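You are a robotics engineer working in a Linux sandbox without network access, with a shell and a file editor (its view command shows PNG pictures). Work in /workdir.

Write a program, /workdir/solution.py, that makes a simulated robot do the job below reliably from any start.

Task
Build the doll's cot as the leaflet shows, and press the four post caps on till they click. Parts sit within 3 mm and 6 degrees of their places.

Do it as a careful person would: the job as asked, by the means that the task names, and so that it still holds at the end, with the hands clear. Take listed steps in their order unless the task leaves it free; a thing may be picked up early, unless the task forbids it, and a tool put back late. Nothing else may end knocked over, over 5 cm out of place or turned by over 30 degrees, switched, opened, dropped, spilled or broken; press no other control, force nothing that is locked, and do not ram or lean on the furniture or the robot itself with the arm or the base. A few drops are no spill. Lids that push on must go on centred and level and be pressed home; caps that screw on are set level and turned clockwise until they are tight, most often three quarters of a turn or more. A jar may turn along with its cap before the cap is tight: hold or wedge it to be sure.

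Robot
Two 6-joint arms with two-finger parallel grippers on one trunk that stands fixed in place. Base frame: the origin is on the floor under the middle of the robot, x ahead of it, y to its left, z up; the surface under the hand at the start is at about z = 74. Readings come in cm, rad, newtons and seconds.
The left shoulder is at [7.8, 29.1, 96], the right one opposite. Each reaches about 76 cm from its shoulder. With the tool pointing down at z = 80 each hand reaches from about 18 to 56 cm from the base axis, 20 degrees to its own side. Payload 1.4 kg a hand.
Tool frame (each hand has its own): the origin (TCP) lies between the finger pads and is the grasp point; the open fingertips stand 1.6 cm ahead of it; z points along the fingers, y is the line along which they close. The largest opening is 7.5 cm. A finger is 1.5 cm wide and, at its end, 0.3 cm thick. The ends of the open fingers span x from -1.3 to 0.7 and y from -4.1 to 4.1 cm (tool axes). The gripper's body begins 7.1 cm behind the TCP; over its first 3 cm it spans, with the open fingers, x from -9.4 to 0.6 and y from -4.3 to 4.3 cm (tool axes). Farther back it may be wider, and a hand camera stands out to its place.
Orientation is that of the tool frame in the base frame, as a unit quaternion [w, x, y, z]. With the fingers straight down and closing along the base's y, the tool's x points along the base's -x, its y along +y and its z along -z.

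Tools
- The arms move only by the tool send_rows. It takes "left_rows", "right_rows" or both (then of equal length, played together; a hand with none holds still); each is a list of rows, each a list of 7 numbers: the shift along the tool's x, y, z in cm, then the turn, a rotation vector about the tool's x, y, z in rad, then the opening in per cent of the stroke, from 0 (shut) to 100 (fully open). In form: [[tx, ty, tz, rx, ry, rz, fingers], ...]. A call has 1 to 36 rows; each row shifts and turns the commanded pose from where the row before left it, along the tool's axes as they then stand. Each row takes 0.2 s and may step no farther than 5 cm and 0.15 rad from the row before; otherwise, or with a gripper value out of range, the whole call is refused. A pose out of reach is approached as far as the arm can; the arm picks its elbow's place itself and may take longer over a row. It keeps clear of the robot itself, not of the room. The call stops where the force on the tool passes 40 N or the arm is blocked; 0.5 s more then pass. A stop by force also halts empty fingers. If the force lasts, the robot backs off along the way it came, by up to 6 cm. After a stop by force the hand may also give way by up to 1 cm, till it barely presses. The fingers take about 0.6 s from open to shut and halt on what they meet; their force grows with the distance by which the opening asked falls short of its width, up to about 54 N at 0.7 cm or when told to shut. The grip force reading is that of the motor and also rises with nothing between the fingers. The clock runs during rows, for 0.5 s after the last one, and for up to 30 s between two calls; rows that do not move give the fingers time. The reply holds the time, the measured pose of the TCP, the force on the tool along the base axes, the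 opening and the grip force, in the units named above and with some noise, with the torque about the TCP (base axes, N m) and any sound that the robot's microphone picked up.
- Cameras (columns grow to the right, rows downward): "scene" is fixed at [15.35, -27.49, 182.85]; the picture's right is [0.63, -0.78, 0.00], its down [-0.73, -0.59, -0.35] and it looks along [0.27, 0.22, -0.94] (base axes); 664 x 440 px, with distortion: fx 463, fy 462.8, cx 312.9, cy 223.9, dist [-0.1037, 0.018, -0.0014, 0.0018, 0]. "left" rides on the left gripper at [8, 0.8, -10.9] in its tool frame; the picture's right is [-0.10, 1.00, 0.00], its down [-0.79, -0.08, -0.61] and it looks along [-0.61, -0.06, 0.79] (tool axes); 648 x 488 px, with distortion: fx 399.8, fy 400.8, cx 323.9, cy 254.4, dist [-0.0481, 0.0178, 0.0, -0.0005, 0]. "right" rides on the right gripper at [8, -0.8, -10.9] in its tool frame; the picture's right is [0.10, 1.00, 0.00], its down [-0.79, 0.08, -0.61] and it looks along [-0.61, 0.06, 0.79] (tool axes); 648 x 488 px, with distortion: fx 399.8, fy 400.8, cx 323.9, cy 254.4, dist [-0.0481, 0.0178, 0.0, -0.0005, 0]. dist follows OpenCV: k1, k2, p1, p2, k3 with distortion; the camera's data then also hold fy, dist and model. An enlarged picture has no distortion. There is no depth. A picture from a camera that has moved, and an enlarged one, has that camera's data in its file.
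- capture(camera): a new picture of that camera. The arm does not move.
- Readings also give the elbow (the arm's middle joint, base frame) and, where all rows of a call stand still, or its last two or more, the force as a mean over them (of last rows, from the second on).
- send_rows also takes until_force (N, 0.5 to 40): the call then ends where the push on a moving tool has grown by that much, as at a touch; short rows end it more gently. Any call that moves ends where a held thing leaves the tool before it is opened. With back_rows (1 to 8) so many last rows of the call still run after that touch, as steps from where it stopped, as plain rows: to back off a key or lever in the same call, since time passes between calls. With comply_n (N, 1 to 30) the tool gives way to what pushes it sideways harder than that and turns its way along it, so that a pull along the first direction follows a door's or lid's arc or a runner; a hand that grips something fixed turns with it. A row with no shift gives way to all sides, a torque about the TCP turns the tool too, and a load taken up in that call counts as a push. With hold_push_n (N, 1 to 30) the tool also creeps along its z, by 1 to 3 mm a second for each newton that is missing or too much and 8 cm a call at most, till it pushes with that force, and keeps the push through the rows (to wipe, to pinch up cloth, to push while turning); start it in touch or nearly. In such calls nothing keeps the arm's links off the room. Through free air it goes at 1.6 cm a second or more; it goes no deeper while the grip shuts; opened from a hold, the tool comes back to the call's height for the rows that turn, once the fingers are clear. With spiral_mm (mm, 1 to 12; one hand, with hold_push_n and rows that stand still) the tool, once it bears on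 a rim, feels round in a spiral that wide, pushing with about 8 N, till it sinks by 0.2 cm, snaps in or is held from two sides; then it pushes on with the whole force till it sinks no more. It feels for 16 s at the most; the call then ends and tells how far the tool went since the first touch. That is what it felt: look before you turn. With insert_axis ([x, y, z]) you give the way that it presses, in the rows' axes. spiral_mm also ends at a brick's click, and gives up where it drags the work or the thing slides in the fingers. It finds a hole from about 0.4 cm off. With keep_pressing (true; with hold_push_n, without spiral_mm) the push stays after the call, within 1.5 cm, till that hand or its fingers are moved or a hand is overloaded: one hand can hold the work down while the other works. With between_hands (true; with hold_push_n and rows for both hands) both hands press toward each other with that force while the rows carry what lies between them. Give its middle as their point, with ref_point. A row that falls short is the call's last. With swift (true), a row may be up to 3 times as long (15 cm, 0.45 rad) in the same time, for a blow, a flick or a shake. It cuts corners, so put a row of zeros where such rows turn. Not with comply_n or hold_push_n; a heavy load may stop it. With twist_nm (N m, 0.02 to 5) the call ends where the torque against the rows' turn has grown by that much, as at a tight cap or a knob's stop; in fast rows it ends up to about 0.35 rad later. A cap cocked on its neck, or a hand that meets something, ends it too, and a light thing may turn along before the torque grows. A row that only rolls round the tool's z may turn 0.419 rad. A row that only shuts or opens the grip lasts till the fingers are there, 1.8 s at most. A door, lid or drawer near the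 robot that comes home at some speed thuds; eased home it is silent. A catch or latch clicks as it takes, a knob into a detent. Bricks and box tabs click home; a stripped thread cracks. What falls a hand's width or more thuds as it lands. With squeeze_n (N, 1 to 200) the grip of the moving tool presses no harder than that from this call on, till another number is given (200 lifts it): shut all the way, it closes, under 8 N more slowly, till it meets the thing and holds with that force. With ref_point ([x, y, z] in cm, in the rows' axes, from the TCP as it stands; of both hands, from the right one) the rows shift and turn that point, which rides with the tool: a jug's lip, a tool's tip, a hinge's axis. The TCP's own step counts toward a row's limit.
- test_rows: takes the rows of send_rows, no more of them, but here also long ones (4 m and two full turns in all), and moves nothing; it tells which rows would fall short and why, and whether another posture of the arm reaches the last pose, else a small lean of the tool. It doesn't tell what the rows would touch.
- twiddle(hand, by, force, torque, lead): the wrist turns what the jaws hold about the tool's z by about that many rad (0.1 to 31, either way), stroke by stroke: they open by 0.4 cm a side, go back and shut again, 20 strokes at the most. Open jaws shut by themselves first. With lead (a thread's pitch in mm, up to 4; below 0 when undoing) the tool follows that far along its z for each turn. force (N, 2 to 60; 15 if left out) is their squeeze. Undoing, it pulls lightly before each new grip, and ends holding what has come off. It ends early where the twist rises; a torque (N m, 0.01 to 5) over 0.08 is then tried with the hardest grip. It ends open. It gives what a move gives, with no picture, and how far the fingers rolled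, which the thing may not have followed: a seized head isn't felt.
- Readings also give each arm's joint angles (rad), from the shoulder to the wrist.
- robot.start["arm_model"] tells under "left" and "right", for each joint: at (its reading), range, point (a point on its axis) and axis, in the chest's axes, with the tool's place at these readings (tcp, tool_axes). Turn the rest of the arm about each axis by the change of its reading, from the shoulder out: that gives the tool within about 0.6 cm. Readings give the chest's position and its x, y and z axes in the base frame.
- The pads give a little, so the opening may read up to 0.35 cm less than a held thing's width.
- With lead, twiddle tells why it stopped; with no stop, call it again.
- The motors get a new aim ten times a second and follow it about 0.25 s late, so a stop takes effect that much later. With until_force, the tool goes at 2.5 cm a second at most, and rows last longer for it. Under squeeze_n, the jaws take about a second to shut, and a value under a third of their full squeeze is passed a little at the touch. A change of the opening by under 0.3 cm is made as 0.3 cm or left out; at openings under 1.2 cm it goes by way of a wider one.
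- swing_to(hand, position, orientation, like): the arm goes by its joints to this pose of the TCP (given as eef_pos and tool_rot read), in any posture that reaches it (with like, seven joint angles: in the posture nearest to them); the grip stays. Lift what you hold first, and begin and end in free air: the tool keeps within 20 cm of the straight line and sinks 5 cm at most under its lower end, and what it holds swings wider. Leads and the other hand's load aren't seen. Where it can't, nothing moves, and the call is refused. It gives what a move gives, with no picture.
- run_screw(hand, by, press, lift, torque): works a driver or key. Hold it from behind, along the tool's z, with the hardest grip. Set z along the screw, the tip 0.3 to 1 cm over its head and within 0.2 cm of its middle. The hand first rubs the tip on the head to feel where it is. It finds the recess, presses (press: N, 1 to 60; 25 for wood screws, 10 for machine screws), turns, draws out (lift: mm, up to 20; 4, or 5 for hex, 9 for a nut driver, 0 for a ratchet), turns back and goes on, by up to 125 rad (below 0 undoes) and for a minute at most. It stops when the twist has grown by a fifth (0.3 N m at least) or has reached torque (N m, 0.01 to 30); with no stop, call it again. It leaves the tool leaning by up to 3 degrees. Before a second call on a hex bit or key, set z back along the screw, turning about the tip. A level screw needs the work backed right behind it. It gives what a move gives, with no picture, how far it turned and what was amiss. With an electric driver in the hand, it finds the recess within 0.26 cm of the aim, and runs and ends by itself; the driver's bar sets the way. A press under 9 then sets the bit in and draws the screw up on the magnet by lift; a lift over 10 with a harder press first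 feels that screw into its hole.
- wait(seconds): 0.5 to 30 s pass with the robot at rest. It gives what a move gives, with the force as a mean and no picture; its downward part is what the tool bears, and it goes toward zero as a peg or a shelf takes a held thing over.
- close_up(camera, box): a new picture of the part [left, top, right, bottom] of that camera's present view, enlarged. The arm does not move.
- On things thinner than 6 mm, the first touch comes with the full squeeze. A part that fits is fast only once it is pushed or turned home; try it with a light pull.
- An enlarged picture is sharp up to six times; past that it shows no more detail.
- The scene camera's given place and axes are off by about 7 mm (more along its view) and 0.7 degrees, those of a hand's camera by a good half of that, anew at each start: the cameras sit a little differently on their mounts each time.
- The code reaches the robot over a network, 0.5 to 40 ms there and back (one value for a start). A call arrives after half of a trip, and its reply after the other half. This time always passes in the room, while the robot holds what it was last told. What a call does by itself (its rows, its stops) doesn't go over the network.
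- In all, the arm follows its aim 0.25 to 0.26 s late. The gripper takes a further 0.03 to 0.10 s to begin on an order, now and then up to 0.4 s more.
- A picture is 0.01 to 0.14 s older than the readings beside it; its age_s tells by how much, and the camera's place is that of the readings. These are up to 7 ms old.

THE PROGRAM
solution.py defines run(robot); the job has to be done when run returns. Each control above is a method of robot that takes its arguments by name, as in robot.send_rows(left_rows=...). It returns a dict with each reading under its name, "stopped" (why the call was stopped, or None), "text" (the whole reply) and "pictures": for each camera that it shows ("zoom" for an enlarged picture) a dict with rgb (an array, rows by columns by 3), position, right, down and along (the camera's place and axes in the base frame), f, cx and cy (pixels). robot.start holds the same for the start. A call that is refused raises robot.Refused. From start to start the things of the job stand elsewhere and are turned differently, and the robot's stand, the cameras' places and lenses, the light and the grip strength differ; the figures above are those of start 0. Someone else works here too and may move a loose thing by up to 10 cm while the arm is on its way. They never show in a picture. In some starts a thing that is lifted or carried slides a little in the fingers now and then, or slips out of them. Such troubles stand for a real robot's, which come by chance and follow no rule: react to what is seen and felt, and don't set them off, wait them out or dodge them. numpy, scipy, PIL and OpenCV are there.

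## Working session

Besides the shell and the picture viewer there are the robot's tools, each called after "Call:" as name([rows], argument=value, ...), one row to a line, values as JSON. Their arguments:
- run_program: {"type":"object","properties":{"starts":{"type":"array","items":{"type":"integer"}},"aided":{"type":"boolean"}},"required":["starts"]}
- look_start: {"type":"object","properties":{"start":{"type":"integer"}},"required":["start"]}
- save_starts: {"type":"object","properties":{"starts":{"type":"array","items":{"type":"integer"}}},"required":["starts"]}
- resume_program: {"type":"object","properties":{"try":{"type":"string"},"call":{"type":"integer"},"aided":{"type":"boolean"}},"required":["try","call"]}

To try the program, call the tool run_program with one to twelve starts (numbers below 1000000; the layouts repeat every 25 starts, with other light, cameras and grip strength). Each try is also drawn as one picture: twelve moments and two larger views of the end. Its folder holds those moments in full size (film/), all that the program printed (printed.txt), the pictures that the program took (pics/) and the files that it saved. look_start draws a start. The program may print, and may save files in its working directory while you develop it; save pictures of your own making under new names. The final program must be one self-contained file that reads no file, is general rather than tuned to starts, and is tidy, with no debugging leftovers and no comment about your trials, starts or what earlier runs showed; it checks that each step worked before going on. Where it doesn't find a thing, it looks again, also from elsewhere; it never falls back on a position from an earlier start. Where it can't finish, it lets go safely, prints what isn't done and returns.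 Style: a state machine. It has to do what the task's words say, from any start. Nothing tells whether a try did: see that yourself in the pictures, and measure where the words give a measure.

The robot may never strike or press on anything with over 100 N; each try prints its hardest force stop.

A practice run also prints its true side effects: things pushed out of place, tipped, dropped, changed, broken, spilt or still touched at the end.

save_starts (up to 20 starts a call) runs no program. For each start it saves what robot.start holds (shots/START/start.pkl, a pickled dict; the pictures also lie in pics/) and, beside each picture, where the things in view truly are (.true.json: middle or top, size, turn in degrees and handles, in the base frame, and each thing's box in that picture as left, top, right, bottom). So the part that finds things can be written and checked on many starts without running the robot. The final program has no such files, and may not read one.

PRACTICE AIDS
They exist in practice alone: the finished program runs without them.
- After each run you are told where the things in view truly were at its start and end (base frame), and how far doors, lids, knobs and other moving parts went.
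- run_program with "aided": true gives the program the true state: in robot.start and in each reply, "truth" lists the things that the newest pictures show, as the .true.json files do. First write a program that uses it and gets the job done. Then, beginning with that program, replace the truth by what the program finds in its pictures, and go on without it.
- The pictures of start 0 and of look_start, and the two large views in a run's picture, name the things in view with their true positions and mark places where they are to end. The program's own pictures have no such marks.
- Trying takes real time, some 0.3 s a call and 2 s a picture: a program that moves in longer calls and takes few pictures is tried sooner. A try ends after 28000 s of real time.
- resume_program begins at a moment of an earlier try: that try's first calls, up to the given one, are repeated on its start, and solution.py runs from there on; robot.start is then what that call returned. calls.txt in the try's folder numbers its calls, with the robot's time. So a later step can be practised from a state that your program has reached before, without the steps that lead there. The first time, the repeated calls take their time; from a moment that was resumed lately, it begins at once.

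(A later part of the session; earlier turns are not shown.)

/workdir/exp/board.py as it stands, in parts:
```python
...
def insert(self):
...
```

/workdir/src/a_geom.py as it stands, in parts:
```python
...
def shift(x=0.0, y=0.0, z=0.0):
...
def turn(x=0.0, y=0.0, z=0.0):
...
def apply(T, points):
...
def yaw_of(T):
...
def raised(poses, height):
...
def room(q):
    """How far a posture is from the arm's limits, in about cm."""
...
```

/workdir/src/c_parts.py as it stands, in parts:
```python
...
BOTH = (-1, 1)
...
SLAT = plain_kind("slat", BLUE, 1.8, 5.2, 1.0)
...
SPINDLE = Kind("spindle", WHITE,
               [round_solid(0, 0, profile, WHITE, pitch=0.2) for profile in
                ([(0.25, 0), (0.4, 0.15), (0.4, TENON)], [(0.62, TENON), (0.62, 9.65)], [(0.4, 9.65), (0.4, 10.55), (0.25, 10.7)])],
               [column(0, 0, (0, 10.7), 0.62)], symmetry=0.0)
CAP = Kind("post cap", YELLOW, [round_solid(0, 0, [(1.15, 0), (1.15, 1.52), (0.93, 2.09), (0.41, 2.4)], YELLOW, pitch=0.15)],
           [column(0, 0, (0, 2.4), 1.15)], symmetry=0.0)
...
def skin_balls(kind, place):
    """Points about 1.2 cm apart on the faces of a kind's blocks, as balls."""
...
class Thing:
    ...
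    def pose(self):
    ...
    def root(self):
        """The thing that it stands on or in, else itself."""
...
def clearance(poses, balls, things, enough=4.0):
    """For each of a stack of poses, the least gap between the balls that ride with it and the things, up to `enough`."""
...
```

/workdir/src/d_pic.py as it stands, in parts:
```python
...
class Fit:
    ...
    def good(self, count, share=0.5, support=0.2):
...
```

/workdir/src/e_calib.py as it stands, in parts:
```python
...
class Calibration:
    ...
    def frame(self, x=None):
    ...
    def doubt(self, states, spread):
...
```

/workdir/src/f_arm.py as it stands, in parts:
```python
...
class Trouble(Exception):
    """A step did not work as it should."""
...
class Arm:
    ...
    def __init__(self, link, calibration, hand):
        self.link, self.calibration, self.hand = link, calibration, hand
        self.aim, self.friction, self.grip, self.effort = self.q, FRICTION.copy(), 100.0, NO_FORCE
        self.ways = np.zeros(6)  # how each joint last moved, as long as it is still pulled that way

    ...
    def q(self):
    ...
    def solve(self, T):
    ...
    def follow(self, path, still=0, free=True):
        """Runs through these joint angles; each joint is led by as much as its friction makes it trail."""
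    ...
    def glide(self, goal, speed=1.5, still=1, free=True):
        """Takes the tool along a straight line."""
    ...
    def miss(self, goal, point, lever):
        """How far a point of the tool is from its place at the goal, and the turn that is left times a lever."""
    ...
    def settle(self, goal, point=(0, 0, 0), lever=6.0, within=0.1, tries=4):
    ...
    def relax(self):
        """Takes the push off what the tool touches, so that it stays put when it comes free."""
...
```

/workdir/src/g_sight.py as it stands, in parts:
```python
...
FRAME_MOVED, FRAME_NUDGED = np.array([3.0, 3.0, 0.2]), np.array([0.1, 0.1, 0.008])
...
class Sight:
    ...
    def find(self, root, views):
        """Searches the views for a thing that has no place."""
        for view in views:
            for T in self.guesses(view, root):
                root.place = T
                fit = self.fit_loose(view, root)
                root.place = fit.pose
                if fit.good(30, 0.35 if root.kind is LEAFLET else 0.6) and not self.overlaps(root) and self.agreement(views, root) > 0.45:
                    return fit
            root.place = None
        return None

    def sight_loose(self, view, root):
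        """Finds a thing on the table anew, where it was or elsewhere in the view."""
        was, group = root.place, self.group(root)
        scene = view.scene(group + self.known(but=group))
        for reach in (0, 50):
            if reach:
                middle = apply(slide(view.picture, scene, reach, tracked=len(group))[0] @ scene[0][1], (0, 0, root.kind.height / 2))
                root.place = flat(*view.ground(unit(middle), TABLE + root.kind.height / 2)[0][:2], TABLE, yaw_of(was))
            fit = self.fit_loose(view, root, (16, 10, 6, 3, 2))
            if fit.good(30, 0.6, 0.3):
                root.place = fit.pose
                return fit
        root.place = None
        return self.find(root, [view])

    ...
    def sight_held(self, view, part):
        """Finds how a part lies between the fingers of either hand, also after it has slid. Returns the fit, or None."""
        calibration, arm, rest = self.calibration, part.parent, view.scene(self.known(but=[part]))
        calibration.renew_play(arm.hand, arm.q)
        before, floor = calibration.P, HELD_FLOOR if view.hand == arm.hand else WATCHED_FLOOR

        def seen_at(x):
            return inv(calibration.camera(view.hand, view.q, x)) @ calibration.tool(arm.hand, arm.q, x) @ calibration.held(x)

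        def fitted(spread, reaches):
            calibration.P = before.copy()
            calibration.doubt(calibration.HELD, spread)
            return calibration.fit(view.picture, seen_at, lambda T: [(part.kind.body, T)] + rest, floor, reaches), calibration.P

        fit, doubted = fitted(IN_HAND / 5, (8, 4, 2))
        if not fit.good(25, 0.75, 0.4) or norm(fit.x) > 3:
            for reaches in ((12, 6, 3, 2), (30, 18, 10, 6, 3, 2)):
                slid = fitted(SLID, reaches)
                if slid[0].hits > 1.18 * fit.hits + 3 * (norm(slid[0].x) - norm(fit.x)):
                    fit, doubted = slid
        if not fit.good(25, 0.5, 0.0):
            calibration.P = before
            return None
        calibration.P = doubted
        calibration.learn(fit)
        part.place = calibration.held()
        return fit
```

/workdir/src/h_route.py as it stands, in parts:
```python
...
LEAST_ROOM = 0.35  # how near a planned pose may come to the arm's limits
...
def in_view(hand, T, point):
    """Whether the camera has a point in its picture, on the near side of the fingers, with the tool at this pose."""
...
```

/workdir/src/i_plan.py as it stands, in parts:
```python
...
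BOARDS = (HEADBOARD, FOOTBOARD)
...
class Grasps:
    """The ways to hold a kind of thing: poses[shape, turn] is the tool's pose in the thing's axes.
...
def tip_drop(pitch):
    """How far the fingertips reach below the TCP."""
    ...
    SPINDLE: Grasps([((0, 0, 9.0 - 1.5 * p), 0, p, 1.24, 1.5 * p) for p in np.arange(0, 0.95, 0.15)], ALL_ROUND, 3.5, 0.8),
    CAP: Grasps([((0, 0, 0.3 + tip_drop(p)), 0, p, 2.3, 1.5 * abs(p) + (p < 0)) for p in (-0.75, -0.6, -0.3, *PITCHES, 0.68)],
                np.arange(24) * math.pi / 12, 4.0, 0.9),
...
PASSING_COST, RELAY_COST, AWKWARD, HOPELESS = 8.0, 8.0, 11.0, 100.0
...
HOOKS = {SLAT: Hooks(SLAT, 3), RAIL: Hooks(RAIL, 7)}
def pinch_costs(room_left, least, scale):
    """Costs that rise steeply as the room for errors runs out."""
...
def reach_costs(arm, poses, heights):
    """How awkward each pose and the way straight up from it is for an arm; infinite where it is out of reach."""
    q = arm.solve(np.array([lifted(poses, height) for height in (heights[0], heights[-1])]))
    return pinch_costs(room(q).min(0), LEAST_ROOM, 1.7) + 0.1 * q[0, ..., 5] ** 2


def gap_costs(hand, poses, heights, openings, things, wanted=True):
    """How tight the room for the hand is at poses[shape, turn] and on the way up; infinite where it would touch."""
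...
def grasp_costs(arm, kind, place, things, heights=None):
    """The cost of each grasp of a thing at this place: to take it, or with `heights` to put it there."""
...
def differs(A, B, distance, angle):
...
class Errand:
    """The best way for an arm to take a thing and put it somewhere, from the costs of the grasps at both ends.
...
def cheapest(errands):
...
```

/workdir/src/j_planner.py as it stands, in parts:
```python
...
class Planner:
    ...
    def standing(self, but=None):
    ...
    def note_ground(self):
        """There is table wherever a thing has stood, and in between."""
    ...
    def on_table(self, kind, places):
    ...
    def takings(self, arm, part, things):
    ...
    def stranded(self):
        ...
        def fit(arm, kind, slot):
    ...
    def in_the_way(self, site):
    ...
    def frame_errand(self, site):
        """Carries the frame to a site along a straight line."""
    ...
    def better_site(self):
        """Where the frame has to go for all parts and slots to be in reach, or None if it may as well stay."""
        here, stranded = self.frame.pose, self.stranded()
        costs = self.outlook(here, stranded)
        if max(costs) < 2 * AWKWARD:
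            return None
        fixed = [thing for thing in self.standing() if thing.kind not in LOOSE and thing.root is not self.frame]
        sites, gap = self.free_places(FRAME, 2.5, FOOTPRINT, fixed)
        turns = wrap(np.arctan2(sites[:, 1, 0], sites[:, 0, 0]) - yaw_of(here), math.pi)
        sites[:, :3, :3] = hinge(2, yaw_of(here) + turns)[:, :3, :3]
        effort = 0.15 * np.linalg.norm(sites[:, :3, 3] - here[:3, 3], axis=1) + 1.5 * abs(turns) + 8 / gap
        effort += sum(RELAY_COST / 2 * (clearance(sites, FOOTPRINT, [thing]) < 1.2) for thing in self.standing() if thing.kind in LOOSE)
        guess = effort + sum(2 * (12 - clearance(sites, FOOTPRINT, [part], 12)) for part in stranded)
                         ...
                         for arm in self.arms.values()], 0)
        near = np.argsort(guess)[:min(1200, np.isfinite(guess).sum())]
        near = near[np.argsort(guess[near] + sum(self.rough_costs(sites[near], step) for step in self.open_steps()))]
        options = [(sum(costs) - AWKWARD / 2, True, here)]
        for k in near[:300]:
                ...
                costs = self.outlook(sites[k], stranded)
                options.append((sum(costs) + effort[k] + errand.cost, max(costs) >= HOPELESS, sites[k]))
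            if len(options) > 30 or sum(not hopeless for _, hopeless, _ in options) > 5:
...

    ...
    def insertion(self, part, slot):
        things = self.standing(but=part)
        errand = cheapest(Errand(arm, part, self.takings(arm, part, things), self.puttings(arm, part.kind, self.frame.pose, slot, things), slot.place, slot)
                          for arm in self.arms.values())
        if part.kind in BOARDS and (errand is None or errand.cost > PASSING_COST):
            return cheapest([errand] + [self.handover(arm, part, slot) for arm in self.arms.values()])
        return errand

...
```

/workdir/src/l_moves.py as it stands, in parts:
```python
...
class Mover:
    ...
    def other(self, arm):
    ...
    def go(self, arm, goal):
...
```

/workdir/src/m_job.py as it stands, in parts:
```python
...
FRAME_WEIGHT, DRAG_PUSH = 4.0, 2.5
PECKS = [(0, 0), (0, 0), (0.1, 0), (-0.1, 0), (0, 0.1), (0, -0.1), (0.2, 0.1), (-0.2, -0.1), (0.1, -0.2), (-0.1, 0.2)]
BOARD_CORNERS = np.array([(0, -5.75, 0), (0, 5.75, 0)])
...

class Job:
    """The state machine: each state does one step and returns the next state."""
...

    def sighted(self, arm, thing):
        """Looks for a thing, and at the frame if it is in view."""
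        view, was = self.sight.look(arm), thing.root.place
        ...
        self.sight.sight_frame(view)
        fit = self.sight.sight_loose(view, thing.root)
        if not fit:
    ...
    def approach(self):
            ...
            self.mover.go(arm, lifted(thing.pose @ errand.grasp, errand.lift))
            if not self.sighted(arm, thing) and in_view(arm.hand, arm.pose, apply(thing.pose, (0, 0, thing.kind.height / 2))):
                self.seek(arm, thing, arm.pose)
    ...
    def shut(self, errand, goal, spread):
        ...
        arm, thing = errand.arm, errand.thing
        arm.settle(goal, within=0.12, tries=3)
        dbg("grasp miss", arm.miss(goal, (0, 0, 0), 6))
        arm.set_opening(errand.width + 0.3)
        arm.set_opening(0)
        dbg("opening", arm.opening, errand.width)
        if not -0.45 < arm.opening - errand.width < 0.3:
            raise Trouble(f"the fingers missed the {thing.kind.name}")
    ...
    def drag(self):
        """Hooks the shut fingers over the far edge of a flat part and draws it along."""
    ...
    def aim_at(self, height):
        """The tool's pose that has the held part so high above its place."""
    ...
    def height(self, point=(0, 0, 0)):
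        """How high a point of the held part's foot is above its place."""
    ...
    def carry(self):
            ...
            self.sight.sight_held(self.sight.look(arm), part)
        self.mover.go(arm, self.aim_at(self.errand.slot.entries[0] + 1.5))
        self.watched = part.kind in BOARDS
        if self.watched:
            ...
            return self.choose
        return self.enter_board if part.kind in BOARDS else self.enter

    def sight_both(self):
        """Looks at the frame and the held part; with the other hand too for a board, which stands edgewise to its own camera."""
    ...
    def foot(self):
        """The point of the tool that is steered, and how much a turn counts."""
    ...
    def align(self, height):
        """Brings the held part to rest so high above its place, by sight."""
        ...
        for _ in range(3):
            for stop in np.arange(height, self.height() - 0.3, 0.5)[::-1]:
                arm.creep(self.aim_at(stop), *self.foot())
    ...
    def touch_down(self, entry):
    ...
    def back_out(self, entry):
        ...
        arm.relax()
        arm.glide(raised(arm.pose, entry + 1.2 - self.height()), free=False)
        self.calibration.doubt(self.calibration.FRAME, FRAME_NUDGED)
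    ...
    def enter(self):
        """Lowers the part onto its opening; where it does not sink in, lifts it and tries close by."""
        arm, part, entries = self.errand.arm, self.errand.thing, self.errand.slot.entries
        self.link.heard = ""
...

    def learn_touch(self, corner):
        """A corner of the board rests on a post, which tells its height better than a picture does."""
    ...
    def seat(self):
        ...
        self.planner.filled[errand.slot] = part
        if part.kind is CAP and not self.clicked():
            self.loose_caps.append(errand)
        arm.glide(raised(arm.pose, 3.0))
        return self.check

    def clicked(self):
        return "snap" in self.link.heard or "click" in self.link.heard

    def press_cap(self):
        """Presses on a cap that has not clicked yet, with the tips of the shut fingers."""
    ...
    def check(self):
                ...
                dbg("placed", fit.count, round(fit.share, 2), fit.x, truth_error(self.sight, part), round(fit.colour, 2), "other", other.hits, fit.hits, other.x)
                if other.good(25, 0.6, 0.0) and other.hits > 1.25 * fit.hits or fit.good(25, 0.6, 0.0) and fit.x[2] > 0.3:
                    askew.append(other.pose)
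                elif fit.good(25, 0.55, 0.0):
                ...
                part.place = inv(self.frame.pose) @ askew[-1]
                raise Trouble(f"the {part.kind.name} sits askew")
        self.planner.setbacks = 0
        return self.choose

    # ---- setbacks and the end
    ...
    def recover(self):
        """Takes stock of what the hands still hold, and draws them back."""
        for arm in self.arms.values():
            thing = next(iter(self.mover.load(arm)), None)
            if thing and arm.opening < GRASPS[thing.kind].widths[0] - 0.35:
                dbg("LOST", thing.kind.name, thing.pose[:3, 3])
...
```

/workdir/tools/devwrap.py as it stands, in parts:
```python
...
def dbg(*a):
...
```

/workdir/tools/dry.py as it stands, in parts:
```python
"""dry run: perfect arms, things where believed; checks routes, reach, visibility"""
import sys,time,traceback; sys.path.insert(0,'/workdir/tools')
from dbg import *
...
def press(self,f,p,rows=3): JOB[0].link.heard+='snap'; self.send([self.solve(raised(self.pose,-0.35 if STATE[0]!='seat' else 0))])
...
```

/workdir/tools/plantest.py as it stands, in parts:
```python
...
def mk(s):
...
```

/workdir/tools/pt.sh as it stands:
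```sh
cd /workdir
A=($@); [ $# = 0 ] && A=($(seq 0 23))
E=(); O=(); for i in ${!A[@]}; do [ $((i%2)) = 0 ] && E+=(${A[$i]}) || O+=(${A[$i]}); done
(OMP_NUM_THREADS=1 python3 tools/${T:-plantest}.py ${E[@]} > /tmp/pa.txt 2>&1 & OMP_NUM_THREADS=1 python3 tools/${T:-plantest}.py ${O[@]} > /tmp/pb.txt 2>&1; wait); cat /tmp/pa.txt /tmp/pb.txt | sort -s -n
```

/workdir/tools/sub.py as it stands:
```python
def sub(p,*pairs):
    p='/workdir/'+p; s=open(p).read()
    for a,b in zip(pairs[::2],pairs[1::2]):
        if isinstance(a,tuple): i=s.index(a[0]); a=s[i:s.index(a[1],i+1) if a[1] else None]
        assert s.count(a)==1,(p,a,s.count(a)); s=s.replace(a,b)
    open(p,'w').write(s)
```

```bash
cd /workdir; cp -r src /tmp/src_027; cat > /tmp/e.py <<'E'
import sys; sys.path.insert(0,'/workdir/tools')
from sub import sub
sub('src/i_plan.py',
 'CAP: Grasps([((0, 0, 0.3 + tip_drop(p)), 0, p, 2.3,', 'CAP: Grasps([((-0.8 * math.sin(p), 0, 0.3 + tip_drop(p)), 0, p, 2.3,',
 '''    """How awkward each pose and the way straight up from it is for an arm; infinite where it is out of reach."""
''','''    """How awkward each pose and the way straight up from it is for an arm, more so near a posture that has failed; infinite where it is out of reach."""
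''',
 '''    return pinch_costs(room(q).min(0), LEAST_ROOM, 1.7) + 0.1 * q[0, ..., 5] ** 2
''','''    failed = sum(5 * np.exp(-((q[0] - posture) ** 2).sum(-1) / 0.08) for posture in arm.failures)
    return pinch_costs(room(q).min(0), LEAST_ROOM, 1.7) + 0.1 * q[0, ..., 5] ** 2 + failed
''')
sub('src/f_arm.py',
 '''        self.ways = np.zeros(6)  # how''','''        self.failures = []  # postures in which a step went wrong
        self.ways = np.zeros(6)  # how''')
sub('src/g_sight.py',
 '''    def sight_loose(self, view, root):
        """Finds a thing on the table anew, where it was or elsewhere in the view."""''',
 '''    def sight_loose(self, view, root, wide=True):
        """Finds a thing on the table anew, where it was or, if `wide`, elsewhere in the view."""''',
 'for reach in (0, 50):','for reach in (0, 50)[:1 + wide]:',
 '''        root.place = None
        return self.find(root, [view])''','''        root.place = None
        return wide and self.find(root, [view])''',
 '''        if not fit.good(25, 0.5, 0.0):
            calibration.P = before''','''        shaded = part.kind is SPINDLE and fit.count >= 25 and fit.share > 0.75  # in the hand's shadow it does not look white
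        if not (shaded or fit.good(25, 0.5, 0.0)):
            calibration.P = before''')
sub('src/j_planner.py',
 '''        things = self.standing(but=part)
        errand = cheapest(Errand(arm, part, self.takings(arm, part, things), self.puttings''',
 '''        things = self.standing(but=part)
        strays = [thing for thing in things if thing is not self.frame and thing not in self.filled.values()]
        if clearance([raised(self.frame.pose @ slot.place, height) for height in slot.heights], skin_balls(part.kind, np.eye(4)), strays).min() < 0:
            return None
        errand = cheapest(Errand(arm, part, self.takings(arm, part, things), self.puttings''')
sub('src/m_job.py',
 ('PECKS = [','class Job:'),
 '''PECKS = [(0, 0), (0, 0), (0.1, 0.05), (-0.1, -0.05), (0.05, -0.1), (-0.05, 0.1), (0.2, 0.1), (-0.2, -0.1), (0.1, -0.2), (-0.1, 0.2)]


class Dip:
    """How a part goes in between two guides: cocked, with its near corner first and that one set `inset` clear of its guide's end.

    Then the near corner is drawn home and the far one swayed down: `sway` has the near corner's depth and shift,
    and the part's roll and yaw about it.
    """

    def __init__(self, half, inset, sway):
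        self.half, self.inset, self.roll = half, inset, sway[0][2]
        self.sway = np.vstack([np.linspace(a, b, 4, endpoint=False) for a, b in zip(sway, sway[1:])])

    def corners(self, grasp):
        return np.array([(0, s * self.half, 0) for s in BOTH]) * (1 if grasp[1, 0] < 0 else -1)

    def cocked(self, grasp, x, y, roll, yaw=0.0):
        near = self.corners(grasp)[0]
        inward = -np.sign(near[1])
        return shift(*near + (x, inward * y, 0)) @ turn(x=inward * roll) @ turn(z=yaw) @ shift(*-near)


DIPS = dict.fromkeys(BOARDS, Dip(5.75, 0.1, [(-0.5, -0.3, 0.05, 0), (-0.6, -0.3, 0.045, 0.03), (-0.65, -0.3, 0.04, 0),
                                             (-0.7, -0.3, 0.035, -0.03), (-0.75, -0.2, 0.03, 0)]))
DIPS[SLAT] = Dip(5.2, 0.3, [(-0.55, 0.0, 0.12, 0), (-0.65, -0.35, 0.11, 0), (-0.7, -0.35, 0.06, 0), (-0.75, -0.25, 0.045, 0.03),
                            (-0.75, -0.2, 0.03, -0.03), (-0.8, -0.1, 0.0, 0)])


''',
 '''    def sighted(self, arm, thing):
        """Looks for a thing, and at the frame if it is in view."""''','''    def sighted(self, arm, thing, wide=True):
        """Looks for a thing, and at the frame if it is in view."""''',
 'fit = self.sight.sight_loose(view, thing.root)','fit = self.sight.sight_loose(view, thing.root, wide)',
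 'if not self.sighted(arm, thing) and in_view(','if not self.sighted(arm, thing, wide=False) and in_view(',
 '''        arm.settle(goal, within=0.12, tries=3)
        dbg("grasp miss", arm.miss(goal, (0, 0, 0), 6))
''','''        arm.settle(goal, within=0.12, tries=3)
        arm.settle(goal, within=0.25, tries=3)
        dbg("grasp miss", arm.miss(goal, (0, 0, 0), 6))
        if differs(arm.pose, goal, 0.42, 0.1):
            raise Trouble(f"the hand is held up at the {thing.kind.name}")
''',
 '''        self.mover.go(arm, self.aim_at(self.errand.slot.entries[0] + 1.5))
''','''        if part.kind in DIPS:
            self.cock(0, 0)
        self.mover.go(arm, self.aim_at(self.errand.slot.entries[0] + 1.5))
''',
 '''        return self.enter_board if part.kind in BOARDS else self.enter
''','''        return self.dip if part.kind in DIPS else self.enter

    def cock(self, x, y):
        way = DIPS[self.errand.thing.kind]
        self.askew = way.cocked(self.errand.grasp, x, way.inset + y, way.roll)
''',
 'for stop in np.arange(height, self.height() - 0.3, 0.5)[::-1]:','for stop in np.arange(height, self.height() - self.askew[2, 3] - 0.3, 0.5)[::-1]:',
 ('''        arm, part, entries = self.errand.arm''','''    def learn_touch'''),
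 '''        arm, part, entry = self.errand.arm, self.errand.thing, self.errand.slot.entries[0]
        self.link.heard = ""
        for x, y in PECKS:
            self.askew = shift(x, y)
            self.touch_down(entry)
            arm.glide(raised(arm.pose, -0.5), free=False)
            arm.press((0, 0, -4), self.foot()[0])
            dbg("  press", self.height() - entry)
            if self.height() < entry - 0.45:
                return self.seat
            self.back_out(entry)
        raise Trouble(f"the {part.kind.name} does not go in")

    def dip(self):
        """Dips the near end of a slat or board into its guide, then sways the far end down into the guide opposite."""
        arm, part, (top, entry) = self.errand.arm, self.errand.thing, self.errand.slot.entries
        way = DIPS[part.kind]
        corners = way.corners(self.errand.grasp)
        if part.kind in BOARDS:
            self.align(top + 0.6)
        for x, y in PECKS:
            self.cock(x, y)
            self.touch_down(entry)
            arm.press((0, 0, -2.5), apply(part.place, corners[0]))
            dbg("  press", self.height(corners) - entry)
            if self.height(corners[0]) < entry - 0.38:
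                path = []
                for depth, *sway in way.sway:
                    self.askew = way.cocked(self.errand.grasp, x, *sway)
                    path.append(self.aim_at(entry + depth))
                arm.follow(arm.solve(np.array(path)), still=1, free=False)
                arm.press((0, 0, -2), apply(part.place, corners[1]))
                dbg("  swayed", self.height(corners) - entry)
            arm.relax()
            self.calibration.doubt(self.calibration.FRAME, FRAME_NUDGED)
            self.sight_both()
            depths = self.height(corners) - entry
            dbg("  corners", depths)
            if depths.max() < -0.3:
                return self.seat
            if part.kind in BOARDS and abs(depths).min() < 0.3:
                self.learn_touch(corners[abs(depths).argmin()])
            self.back_out(entry)
        raise Trouble(f"the {part.kind.name} does not go in")

''',
 '''        arm.glide(raised(arm.pose, entry + 1.2 - self.height()), free=False)''','''        arm.glide(raised(arm.pose, entry + 1.2 + self.askew[2, 3] - self.height()), free=False)''',
 '''        if part.kind is CAP and not self.clicked():
            self.loose_caps.append(errand)
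        arm.glide(raised(arm.pose, 3.0))
        return self.check
''','''        if part.kind is CAP and not self.clicked():
            self.loose_caps.append(errand)
        arm.glide(raised(arm.pose, 3.0))
        return self.go_on if part.kind is CAP and self.clicked() else self.check

    def go_on(self):
        self.planner.setbacks = 0
        return self.choose
''',
 '''                if other.good(25, 0.6, 0.0) and other.hits > 1.25 * fit.hits or fit.good(25, 0.6, 0.0) and fit.x[2] > 0.3:
''','''                proud = other.good(25, 0.6, 0.0) and other.hits > 1.25 * fit.hits and (other.pose - part.pose)[2, 3] > 0.2
                if proud or fit.good(25, 0.6, 0.0) and fit.x[2] > 0.3:
''',
 '''                raise Trouble(f"the {part.kind.name} sits askew")
        self.planner.setbacks = 0
        return self.choose
''','''                raise Trouble(f"the {part.kind.name} sits askew")
        return self.go_on
''',
 '''        """Takes stock of what the hands still hold, and draws them back."""
''','''        """Takes stock of what the hands still hold, and draws them back."""
        if self.errand:
            self.errand.arm.failures.append(self.errand.arm.q)
''')
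E
python3 /tmp/e.py; cat tools/dry.py | head -80
```

```text
"""dry run: perfect arms, things where believed; checks routes, reach, visibility"""
import sys,time,traceback; sys.path.insert(0,'/workdir/tools')
from dbg import *
ns=load(); globals().update(ns)
L=pickle.load(open('/workdir/layouts.pk','rb'))
START=pickle.load(open('/workdir/shots/0/start.pkl','rb'))
ns['dbg']=lambda *a:None; ns['truth_error']=lambda *a:None
OUT=[]; ns['print']=lambda *a: OUT.append('{'+' '.join(map(str,a))+'}')
ns['FRICTION'][:]=0; ns['STIFFNESS'][:]=1e9
PIC=Picture(START['pictures']['right'])
Arm.q=property(lambda s:s._q if hasattr(s,'_q') else inverse(s.hand,rest_pose(s.hand)))
Arm.opening=property(lambda s:getattr(s,'_o',7.5))
Arm.find_aim=lambda s:None
ROWS=[0,0]
def send(self,aims,still=0):
    aims=np.reshape(aims,(-1,6)); job=JOB[0]; ROWS[0]+=len(aims)+still; ROWS[1]+=1
    if len(aims):
        if room(aims).min()<0.0: OUT.append(f'<reach {STATE[0]} {room(aims).min():.1f}>')
        if STATE[0] not in('survey',):
          e=job.errand; P=self.pose_at(aims)
          g=clearance(P,hand_balls(self.hand,self.opening),[t for t in job.sight.known(but=job.mover.load(self)) if not(e and t is e.thing and STATE[0] in('drag','grip','hand_over'))]).min()
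          if g<0.1: OUT.append(f'<gap {STATE[0]} {g:.1f}>')
        self._q=self.aim=aims[-1]
    w=job.errand.width if job.errand else 0
    self._o=max(self.grip*.075,w if self.grip==0 else 0)
Arm.send=send
def press(self,f,p,rows=3): JOB[0].link.heard+='snap'; self.send([self.solve(raised(self.pose,-0.35 if STATE[0]!='seat' else 0))])
Arm.press=press
Sight.look=lambda s,arm: View(s.calibration,arm.hand,arm.q,arm.opening,PIC)
class F: hits=colour=count=100; share=1; x=np.zeros(6); good=lambda *a:True
def count(view,group,rest):
    sc=view.scene(group+rest); n=0
    for i in range(len(group)):
        o=Outline(PIC,sc,i,most=300); n+=(~o.faint).sum()
    return n
def sf(s,view,wide=False):
    n=count(view,[s.frame]+[t for t in s.kit if t.kind is RAIL and t.parent is s.frame],s.known(but=[s.frame]))
    if wide and n<100: OUT.append(f'<frame {STATE[0]} {n}>')
    return F if n>=50 else None
def sl(s,view,root):
    g=s.group(root); n=count(view,g,s.known(but=g))
    if n<40: OUT.append(f'<loose {root.kind.name} {STATE[0]} {n}>')
    return F if n>=30 else None
def sh(s,view,part):
    n=count(view,[part],s.known(but=[part]))
    if n<35: OUT.append(f'<held {part.kind.name} {STATE[0]} {n}>')
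    return F if n>=25 else None
def fp(s,view,part,askew=False):
    n=count(view,[part],s.known(but=[part]))
    if n<25: OUT.append(f'<placed {part.kind.name} {n}>')
    f=F(); f.count=n; f.good=lambda *a:n>=25
    return f
Sight.sight_frame,Sight.sight_loose,Sight.sight_held,Sight.fit_placed=sf,sl,sh,fp
Sight.take_stock=lambda s,v:True
Calibration.learn_touch=lambda *a:None
JOB=[None]; STATE=['']
class R: start=START; Refused=KeyError
for s in map(int,sys.argv[1:]):
    t0=time.time(); JOB[0]=job=Job(R); OUT.clear(); ROWS[:]=0,0
    for t,p in zip(job.sight.kit,L[s]): t.place=p
    job.calibration.put_frame(job.frame.place,np.ones(3)*.1)
    job.views=[job.sight.look(a) for a in job.arms.values()]
    state=job.calibrate
    try:
      while state:
        STATE[0]=state.__name__
        if STATE[0] in('drag','set_down','hand_over'): OUT.append(STATE[0][:4]+':'+job.errand.thing.kind.name[-4:])
        if STATE[0]=='check': OUT.append(job.errand.thing.kind.name[-1])
        state=job.step(state)
    except Exception: OUT.append(traceback.format_exc()[-600:])
    o=[x for i,x in enumerate(OUT) if i==0 or x!=OUT[i-1] or len(x)==1]
    print(f"{s}:",' '.join(o),ROWS,f"{time.time()-t0:.0f}s",flush=True)
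```

```bash
cd /workdir; sed -i 's/def sl(s,view,root):/def sl(s,view,root,wide=True):/; s/if STATE\[0\]==.check.: OUT/if STATE[0]=="go_on": OUT/' tools/dry.py; sed -i 's/if max(costs) < 2 \* AWKWARD:/if max(costs) < 0.8 * AWKWARD:/' src/j_planner.py; bash tools/pt.sh | cut -c1-400
```

```text
0: [DRAG slat r.75 10cm 0d c-0] [frame r.00 5cm 17d c3] | r.30/5 r.60/3 r.45/2 | l.80/11>r.60 | l.70/2 | r.45/2 r.60/2 r.75/2 l.45/2 r.30/2 l.60/2 l.30/2 l.00/2 | r.45/3 r.00/2 | r.68/5 l.68/4 r.00/4 l.68/4 (28s)
1: [DRAG slat r.55 19cm 0d c2] [frame r.00 6cm -5d c3] | r.45/3 r.00/1 r.45/3 | l.50/12>r.95 | l.35/2 | r.60/3 r.60/3 r.60/2 l.60/3 l.60/3 l.60/2 l.30/2 l.15/2 | r.45/3 r.15/2 | r.75/5 l.68/5 r.00/4 r.68/4 (23s)
2: [top rail r.00 9cm 37d c1] [post cap r.68 3cm 30d c2] [post cap r.00 31cm -109d c1] [frame r.45 12cm 7d c5] | r.45/2 r.75/3 r.45/4 | l.50/12>r.95 | l.45/4 | r.90/3 r.90/4 r.75/2 l.75/4 l.75/3 l.60/2 l.60/2 l.45/2 | r.75/8 r.15/2 | r.68/5 r.68/4 r.15/4 l.60/3 (21s)
3: [slat r.75 25cm 10d c5] [slat r.60 6cm -22d c3] [post cap l.75 19cm 5d c5] [post cap r.15 18cm 8d c2] [post cap r.00 14cm 19d c2] [frame r.00 17cm -13d c4] | r.45/3 r.00/1 r.45/3 | l.90/11>r.65 | l1.15/4 | r.30/2 r.30/2 r.30/2 r.45/2 r.00/2 r.15/2 r.15/1 r.15/1 | r.00/4 r.45/3 | r.60/4 r.68/5 r.00/3 l.75/5 (26s)
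4: [DRAG slat r.90 14cm 0d c2] [slat r.60 4cm 4d c3] | r.45/3 r.60/2 r.45/3 | l.55/1 | l.90/11>r.70 | l.45/3 l.60/3 l.75/3 r.75/3 l.15/1 l.15/2 l.30/2 l.45/2 | r.60/3 r.15/2 | l.75/5 r.68/4 r.45/4 r.15/3 (13s)
5: [DRAG slat r.75 4cm 0d c-1] | r.45/2 r.75/8 r.45/4 | r.60/2 | r.50/2 | r.60/3 r.45/2 r.60/2 r.45/2 l.60/3 r.30/2 r.00/2 r.00/2 | r.45/2 r.00/2 | r.45/4 r.00/3 r.45/4 r.00/3 (6s)
6: [slat r.75 4cm -22d c3] [frame r.00 6cm 0d c3] [post cap r.60 8cm -50d c9] | r.45/2 r.00/1 r.45/3 | r.35/2 | l.60/2 | r.30/2 r.45/3 r.45/2 r.45/2 r.00/1 r.15/2 r.30/2 l.45/2 | r.30/2 r.00/2 | r.00/3 l.75/4 r.00/3 l.45/4 (21s)
7: [frame r.00 4cm -26d c3] | r.45/4 r.75/3 r.45/3 | l.60/1 | l.90/2 | l.45/3 l.60/3 r.60/2 r.60/2 l.00/2 l.15/2 l.15/1 l.15/2 | r.60/5 r.15/2 | r.75/4 l.00/3 r.00/4 r.15/3 (14s)
8: [post cap r.60 7cm 110d c7] | r.45/2 r.00/1 r.45/2 | l.40/2 | l.65/11>r.75 | r.60/2 r.45/3 r.60/2 r.45/2 l.00/2 l.30/2 r.75/3 r.30/2 | r.60/2 r.00/2 | l.75/4 r.00/5 l.30/3 r.00/4 (13s)
9: | r.45/3 r.84/2 r.45/2 | l.90/11>r.70 | l.65/1 | r.90/3 l.60/3 l.60/3 l.45/2 l.60/2 l.30/2 l.00/2 l.00/2 | l.75/3 r.15/2 | r.75/5 l.68/4 r.00/4 l.45/3 (12s)
10: [post cap r.15 20cm -20d c2] [frame r.00 13cm -2d c4] [DRAG slat r.90 19cm 0d c8] | r.45/4 r.60/2 [slat r.84 16cm 63d c38] r.45/3 | l.95/3 | l.40/2 | l.60/3 l.60/3 l.45/2 l.30/2 l.30/2 l.15/2 l.00/1 l.00/1 | r.75/3 r.30/2 | r.68/4 l.75/6 r.45/4 l.30/4 (46s)
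11: | r.45/7 r.75/3 r.45/3 | l1.25/11 | l.45/16 | r.60/2 l.75/3 r.75/3 l.60/3 r.75/2 l.45/2 r.60/2 l.45/2 | r.30/2 r.45/2 | r.68/5 r.75/4 r.15/3 r.00/3 (13s)
12: [slat r.84 6cm 54d c3] [post cap r.00 16cm -46d c1] [frame r.45 8cm -0d c5] | r.45/3 r.60/2 r.45/4 | l.90/11>r.65 | l.60/1 | l.75/4 l.75/3 l.60/3 l.60/2 l.60/2 l.30/2 l.30/2 l.15/2 | r.75/4 r.15/2 | r.75/5 l.68/9 r.00/3 l.15/3 (18s)
13: [DRAG slat r.75 14cm 0d c4] [slat r.30 31cm 48d c2] [frame r.00 8cm 79d c3] | r.45/3 r.30/2 r.45/3 | l.80/5 | l1.25/6 | l.60/3 r.60/3 r.75/3 r.60/3 l.30/2 l.30/2 l.45/2 l.60/3 | r.30/2 r.15/2 | r.75/5 r.00/4 r.15/4 r.00/3 (15s)
14: [frame r.65 11cm 86d c5] | r.45/2 r.75/2 r.45/3 | l1.20/6 | l.50/1 | r.75/3 l.75/3 l.75/3 l.60/3 l.60/3 l.30/2 l.00/2 l.15/2 | r.60/2 r.15/2 | r.75/5 l.68/4 r.15/4 r.68/4 (10s)
15: [frame r.45 5cm 82d c5] | r.45/2 r.15/1 r.45/2 | l1.20/6 | l.45/1 | r.45/2 r.60/2 l.75/3 l.45/2 r.45/2 l.30/2 l.00/2 l.15/2 | r.60/3 r.15/2 | r.75/5 l.60/4 r.00/4 l.00/3 (12s)
16: [post cap r.00 8cm 15d c1] [frame r.00 4cm 90d c4] | r.45/3 r.60/2 r.45/4 | l.60/2 | r.60/4 | r.60/2 r.60/2 r.45/2 r.45/2 l.30/2 r.60/2 r.15/2 r.15/2 | r.60/3 r.00/2 | l.75/5 r.68/4 r.45/3 r.00/3 (12s)
17: | r.45/2 r.60/2 r.45/3 | l.95/2 | r.90/6 | r.60/2 r.45/2 r.45/2 r.60/2 r.60/2 r.30/2 r.00/2 r.00/2 | r.00/2 r.00/2 | r.75/5 r.00/3 r.30/4 r.00/3 (5s)
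18: [DRAG slat r.90 10cm 0d c3] [slat r.75 1cm 23d c2] [slat r.75 22cm -40d c5] [top rail r.30 13cm 9d c3] [post cap r.00 8cm 30d c1] [post cap r.00 22cm 167d c1] [post cap r.60 28cm 10d c2] [frame r.65 12cm 66d c6] | r.45/4 r.75/4 r.45/3 | r1.25/9 | l1.15/14>r.40 | r.75/3 r.60/3 r.60/2 r.60/2 l.75/4 l.90/4 r.90/3 r.75/3 | r.75/3 r.45/2 | r.75/5 r.60/4 r.60/4 r.00/3 (37s)
19: | r.45/2 r.15/1 r.45/3 | r.95/8 | l.65/3 | r.60/2 r.60/2 r.30/2 r.30/2 l.60/3 r.60/3 l.45/2 r.60/3 | r.15/2 r.15/2 | r.75/5 r.60/3 r.30/4 r.15/3 (6s)
20: [slat r.84 10cm -9d c4] [frame r.00 3cm -52d c3] | r.45/3 r.75/2 r.45/3 | r1.00/10 | l.75/5 | r.75/3 r.60/3 r.60/2 r.75/3 r.75/3 l.90/3 l.75/3 l.60/3 | r.75/4 r.15/2 | r.60/5 r.75/4 r.00/3 l.68/5 (15s)
21: [DRAG top rail r.90 4cm 0d c19] [frame r.45 6cm 62d c4] | r.45/2 r.84/4 [DRAG top rail r.75 10cm 0d c0] r.45/3 | l.90/12>r.65 | l.95/6 | r.60/2 r.75/3 r.60/3 r.75/3 r.75/3 l.75/2 l.60/2 l.45/2 | r.75/4 r.45/2 | r.75/4 l.75/4 r.15/4 r.30/3 (20s)
22: [slat r.60 8cm 21d c2] | r.45/7 r.00/2 r.45/3 | l1.00/3 | r.40/2 | r.45/2 r.30/2 r.15/2 r.15/2 r.15/2 r.15/2 r.15/1 r.00/1 | r.00/2 r.00/2 | r.30/4 r.00/3 l.60/4 r.00/3 (10s)
23: [post cap r.00 21cm -85d c1] [post cap r.00 37cm -123d c1] [frame r.00 8cm 4d c3] | r.45/3 r.75/3 r.45/3 | l.55/13>r.90 | l.50/9 | r.60/2 r.60/3 r.60/2 r.60/2 r.75/3 l.60/3 l.60/2 l.45/2 | r.75/4 r.30/2 | r.00/4 r.60/4 r.00/4 r.15/3 (39s)
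```

```bash
cd /workdir; cat > /tmp/a.py <<'E'
import sys; sys.argv=['x']; sys.path.insert(0,'/workdir/tools')
from plantest import *
for s in (11,10):
    P=mk(s); P.note_ground()
    o=P.outlook
    def out(site,st):
        c=o(site,st); e=P.frame_errand(site); print(site[:2,3].round(1),round(yaw_of(site),2),np.round(c).astype(int),round(sum(c)),len(P.in_the_way(site)),e and round(e.cost,1)); return c
    P.outlook=out
    print([(p.kind.name,p.pose[:2,3].round()) for p in P.stranded()],[P.drag(p,P.standing(p)) for p in P.stranded()])
    b=P.better_site(); print(s,None if b is None else b[:2,3])
E
python3 /tmp/a.py; cat tools/topview.py | head -30
```

```text
[] []
[ 47.1 -11.6] 0.25 [ 3  3  7 16 11  3  3  3  3  2  3  3  3  2  2  3  3  5  4] 83 0 4.1
[ 39.5 -11. ] 1.57 [ 3  2  3 12  2  2  3  3  3  3  2  2  2  2  2  4  4 11 11] 78 0 3.7
[ 44.5 -11. ] 1.57 [ 3  2  3 11  3  3  4  3  3  4  3  2  2  3  2  5  3 12  4] 75 0 4.2
[ 42.  -13.5] 1.57 [ 3  2  3 12  3  2  3  3  4  4  3  2  2  2  2  5  4  6  4] 71 0 3.9
[ 44.5 -11. ] -1.31 [ 3  2  3  3 11  2  2  3  3  3  4  3  4  2 11  5  5  4  5] 76 0 3.9
[ 47.  -13.5] 1.57 [ 3  2 10 11 11  3  3  3  4  4  4  3  2  4  2  5  4  6  4] 87 0 4.2
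[ 49.5 -11. ] 1.57 [ 10   2   3  11  15   3   4   4   4   3   4   3   2 100   2   5   4   6   4] 190 0 4.2
[ 49.5 -11. ] -1.31 [ 3  2 10 10 11  2  3  3  3  5  3  4  4  2 18  4  5  4  6] 102 0 3.8
11 None
[('slat', array([ 72., -47.])), ('slat', array([71., -9.]))] [None, None]
[52.2 -6.7] 1.6 [ 10   2  11  11   6  12  14  13  21   4   3   3   2 100   2   6   4   8   4 100 100] 435 0 4.2
[44.5 -1. ] 1.57 [ 10   2  10   3   2   6   5   3   2   2   2   2   2   4   2   6  11   6   4 100] 184 1 3.7
[49.5  1.5] 1.57 [ 10   2  10   3   2  12   6   4   3   3   2   2   2 100   2   5   4   7   6 100] 285 0 4.8
[42.   1.5] 1.57 [  3   9  10   3   2   3   3   2   2   2   2   2   2   3   2   4  11   6   5 100] 176 1 3.7
[49.5 -8.5] 1.57 [ 10   2  10  11   4  10   7  12  11   4   3   3   2 100   2   5   4   8   4 100] 310 1 3.6
[49.5 -3.5] 1.57 [ 10   2  10   6   3   8  11   8   5   3   3   2   2 100   2   5   4   7   4 100 100] 394 1 4.2
[44.5  4. ] 1.83 [ 10   2  10   5   2   3   3   2   2   2   2   2   2  10   2   7  11   4  11 100] 191 1 4.1
[47. -6.] 1.57 [ 10   2  10  11   3  10   5   7   4   3   3   2   2   5   2   5  11   6   4 100] 204 2 3.6
[44.5 -8.5] 1.83 [  3   9  10  11   3   9   6   3   3   4   3   2   2  11   2   8  11   6   4 100] 208 2 3.5
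[52. -1.] 1.57 [ 10   2  10   5   3  16  15  10   9   3   3   2   2 100   3   6   4   8   4 100 100] 413 0 4.9
[ 49.5 -13.5] 1.57 [ 10   4  10  11   9  10   7  10  11   4   4   3   3 100   3   6   4   8   4 100] 320 2 3.5
[42. -6.] 1.57 [  3   9  10   6   2   6   5   3   3   3   2   2   2   3   2  12  11   6   4 100] 191 3 3.5
[ 47. -11.] 1.57 [ 10   9   3  11   4   9   5  10   9   4   3   3   2   5   2   5  11   7   4 100] 215 3 3.5
[44.5 -8.5] 1.31 [  3   9  10   4   3   9   5   8   9   3   2   2   2   3   2  11   7  12   4 100] 206 3 3.5
[ 52. -11.] 1.57 [  3   9  10  11  10  10  11  12  13   3   4   3   3 100   3   6   4  10   4 100 100] 427 1 3.7
[52.  4.] 1.31 [  3   9  10   2   3   6  10   8   9   2   2   2   2  11   3   4  11   8  12 100] 217 1 5.9
[47. -1.] 1.05 [  3   9  10   2   3   8   4   7   8   2   2   2   2   3   2  11   4  10   4 100] 196 1 4.6
[49.5  1.5] 1.05 [  3   9  10   2   4   5   8   8   9   2   2   2   2   3   3   4   4  11  11 100] 202 0 4.9
[54.5 -3.5] 1.57 [ 10   2  11  11   6  16  19 100 100   3   3   3   2 100   3   7   4  11   4 100 100] 614 0 5.0
[47.  4.] 1.05 [  3   9  10   2   3   5   4   4   4   2   2   2   2   3   3   4   4   9  11 100] 182 1 4.9
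[ 44.5 -13.5] 1.57 [ 10   9  10  12   3   9   5   9   6   4   3   3   2   4   2  12  11   6   4 100] 224 4 3.5
[ 47. -16.] 1.83 [ 10   4  10  11  12   9   9   9   5   4   6   3   3  18   6   7  11   6   4 100] 247 3 3.5
[ 44.5 -18.5] 1.57 [ 10   9  10  12  10   9   5   9   9   8   4   3   3  10   9  12  11   7   4 100] 254 4 3.5
[ 49.5 -18.5] 1.57 [ 10   9  10  33   3   9  10  10  10   3   5   4   3 100   9  13   4   5   4 100] 353 3 3.5
[ 47. -21.] 1.57 [ 10   9  10  33   3   9   5   9  10   8   6   4   3  13   9   5  11  11   4 100] 272 4 3.5
[54.5  1.5] 1.31 [  3   9  10   3   7  13  17 100 100   3   2   2   2  17   3  12  11   9   5 100 100] 527 0 6.6
[ 47. -16.] 1.31 [ 10   9  10  11  12   9   5  10  10   4   3   3   3   5   9  12  11   5   4 100] 243 3 3.5
[ 47. -26.] 1.57 [  6   9  10  33   4   9   9   9   9   4   8   7   5 100   9   6  11   5   5 100] 358 3 3.5
[ 44.5 -23.5] 1.83 [ 10   9  10  33  11   9   9   9   9   4   8   5   3  11   9  12  11   4   6 100] 282 5 3.7
[47. -6.] 1.05 [ 10   2  10   2   6   9   5  10  10   2   2   2   2   3   2  11   7  13   5 100] 212 3 4.3
[ 49.5 -23.5] 1.57 [ 10   9  10  33   4   9   9  10  10   4   7   5   4 100   9   5   4  12   5 100 100] 457 3 3.5
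10 [42.   1.5]
import sys; sys.path.insert(0,'/workdir/tools')
from plantest import *
COL={WOOD:(60,120,190),BLUE:(220,140,60),YELLOW:(0,200,230),PINK:(170,120,240),GREEN:(100,190,100),WHITE:(150,150,150),BROWN:(40,60,100),HOLE:(0,0,0),METAL:(0,0,0)}
def top(things,title='',k=4,extra=()):
    im=np.full((90*k,110*k,3),255,np.uint8)
    px=lambda p:np.c_[(45-p[:,1])*k,(92-p[:,0])*k].astype(np.int32)
    for x in range(10,91,10): cv2.polylines(im,[px(np.array([[x,45],[x,-65]]))],0,(230,230,230)); cv2.putText(im,str(x),tuple(px(np.array([[x,45]]))[0].tolist()),0,.35,(0,0,0))
    for y in range(-60,41,10): cv2.polylines(im,[px(np.array([[2,y],[92,y]]))],0,(230,230,230) if y else (190,190,190))
    for h in SIDE: cv2.circle(im,tuple(px(shoulder(h)[None])[0].tolist()),9*k,(0,0,0))
    for t in things:
        for s in t.kind.body.solids:
            hull=cv2.convexHull(px(apply(t.pose,s.corners)))
            if t.kind is LEAFLET: cv2.polylines(im,[hull],1,COL[s.material])
            else: cv2.fillConvexPoly(im,hull,COL[s.material])
    for pts,c in extra: cv2.polylines(im,[px(np.array(pts))],1,c)
    cv2.putText(im,title,(30,18),0,.6,(0,0,255),2)
    return im
def sheet(ims,path,n=3):
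    while len(ims)%n: ims.append(ims[0]*0)
    cv2.imwrite(path,np.vstack([np.hstack(ims[i:i+n]) for i in range(0,len(ims),n)]))
if __name__=='__main__':
    ims=[]
    for s in map(int,sys.argv[1:]):
        P=mk(s); P.note_ground(); ims.append(top(P.sight.known(),str(s),extra=[(P.ground,(0,200,0))]))
    sheet(ims,'/workdir/view/top.png')
```

```bash
cd /workdir; python3 - <<'E'
import sys; sys.path.insert(0,'/workdir/tools')
from sub import sub
sub('src/j_planner.py','options = [(sum(costs) - AWKWARD / 2, True, here)]','options = [(sum(costs) - 2, True, here)]',
 'options.append((sum(costs) + effort[k] + errand.cost,','options.append((sum(costs) + effort[k] / 2 + errand.cost,')
E
python3 tools/topview.py 10 11 21; cat > /tmp/a.py <<'E'
import sys; sys.argv=['x']; sys.path.insert(0,'/workdir/tools')
from plantest import *
P=mk(10); P.note_ground(); p=P.stranded()[0]; arm=P.arms['right']; h=HOOKS[SLAT]; th=P.standing(p)
poses=p.pose@h.poses; r=reach_costs(arm,poses,(0,4)); g=gap_costs('right',poses,(0,4),np.zeros(len(poses)),th,np.isfinite(r))
for i in np.argsort(r[:,0])[:12]: print(r[i],g[i],h.spots[i],(p.pose[:3,:3]@h.normals[i]).round(2))
print(p.pose[:3,3],yaw_of(p.pose),P.on_table(SLAT,p.pose[None]), grasp_costs(arm,SLAT,p.pose,th).min(1))
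E
python3 /tmp/a.py
```

```text
[0.613] [inf] [1.8 3.3 1. ] [0.74 0.67 0.  ]
[0.621] [0.351] [1.8 3.3 1. ] [0.74 0.67 0.  ]
[0.641] [0.351] [1.8 3.3 1. ] [0.74 0.67 0.  ]
[0.655] [1.394] [1.8 3.3 1. ] [0.74 0.67 0.  ]
[0.657] [inf] [1.8 3.3 1. ] [0.74 0.67 0.  ]
[0.668] [0.351] [1.8 3.3 1. ] [0.74 0.67 0.  ]
[0.7] [inf] [1.8 3.3 1. ] [0.74 0.67 0.  ]
[0.754] [0.387] [1.8 3.3 1. ] [0.74 0.67 0.  ]
[0.759] [0.444] [1.8 3.3 1. ] [0.74 0.67 0.  ]
[0.783] [0.351] [1.8 3.3 1. ] [0.74 0.67 0.  ]
[0.797] [0.351] [1.8 3.3 1. ] [0.74 0.67 0.  ]
[0.832] [1.395] [1.8 3.3 1. ] [0.74 0.67 0.  ]
[ 72.301 -46.658  74.   ] 0.733306518366025 [ True] [inf inf inf inf inf inf inf inf inf inf inf inf inf inf inf inf inf inf inf inf inf inf inf inf inf inf inf inf]
```

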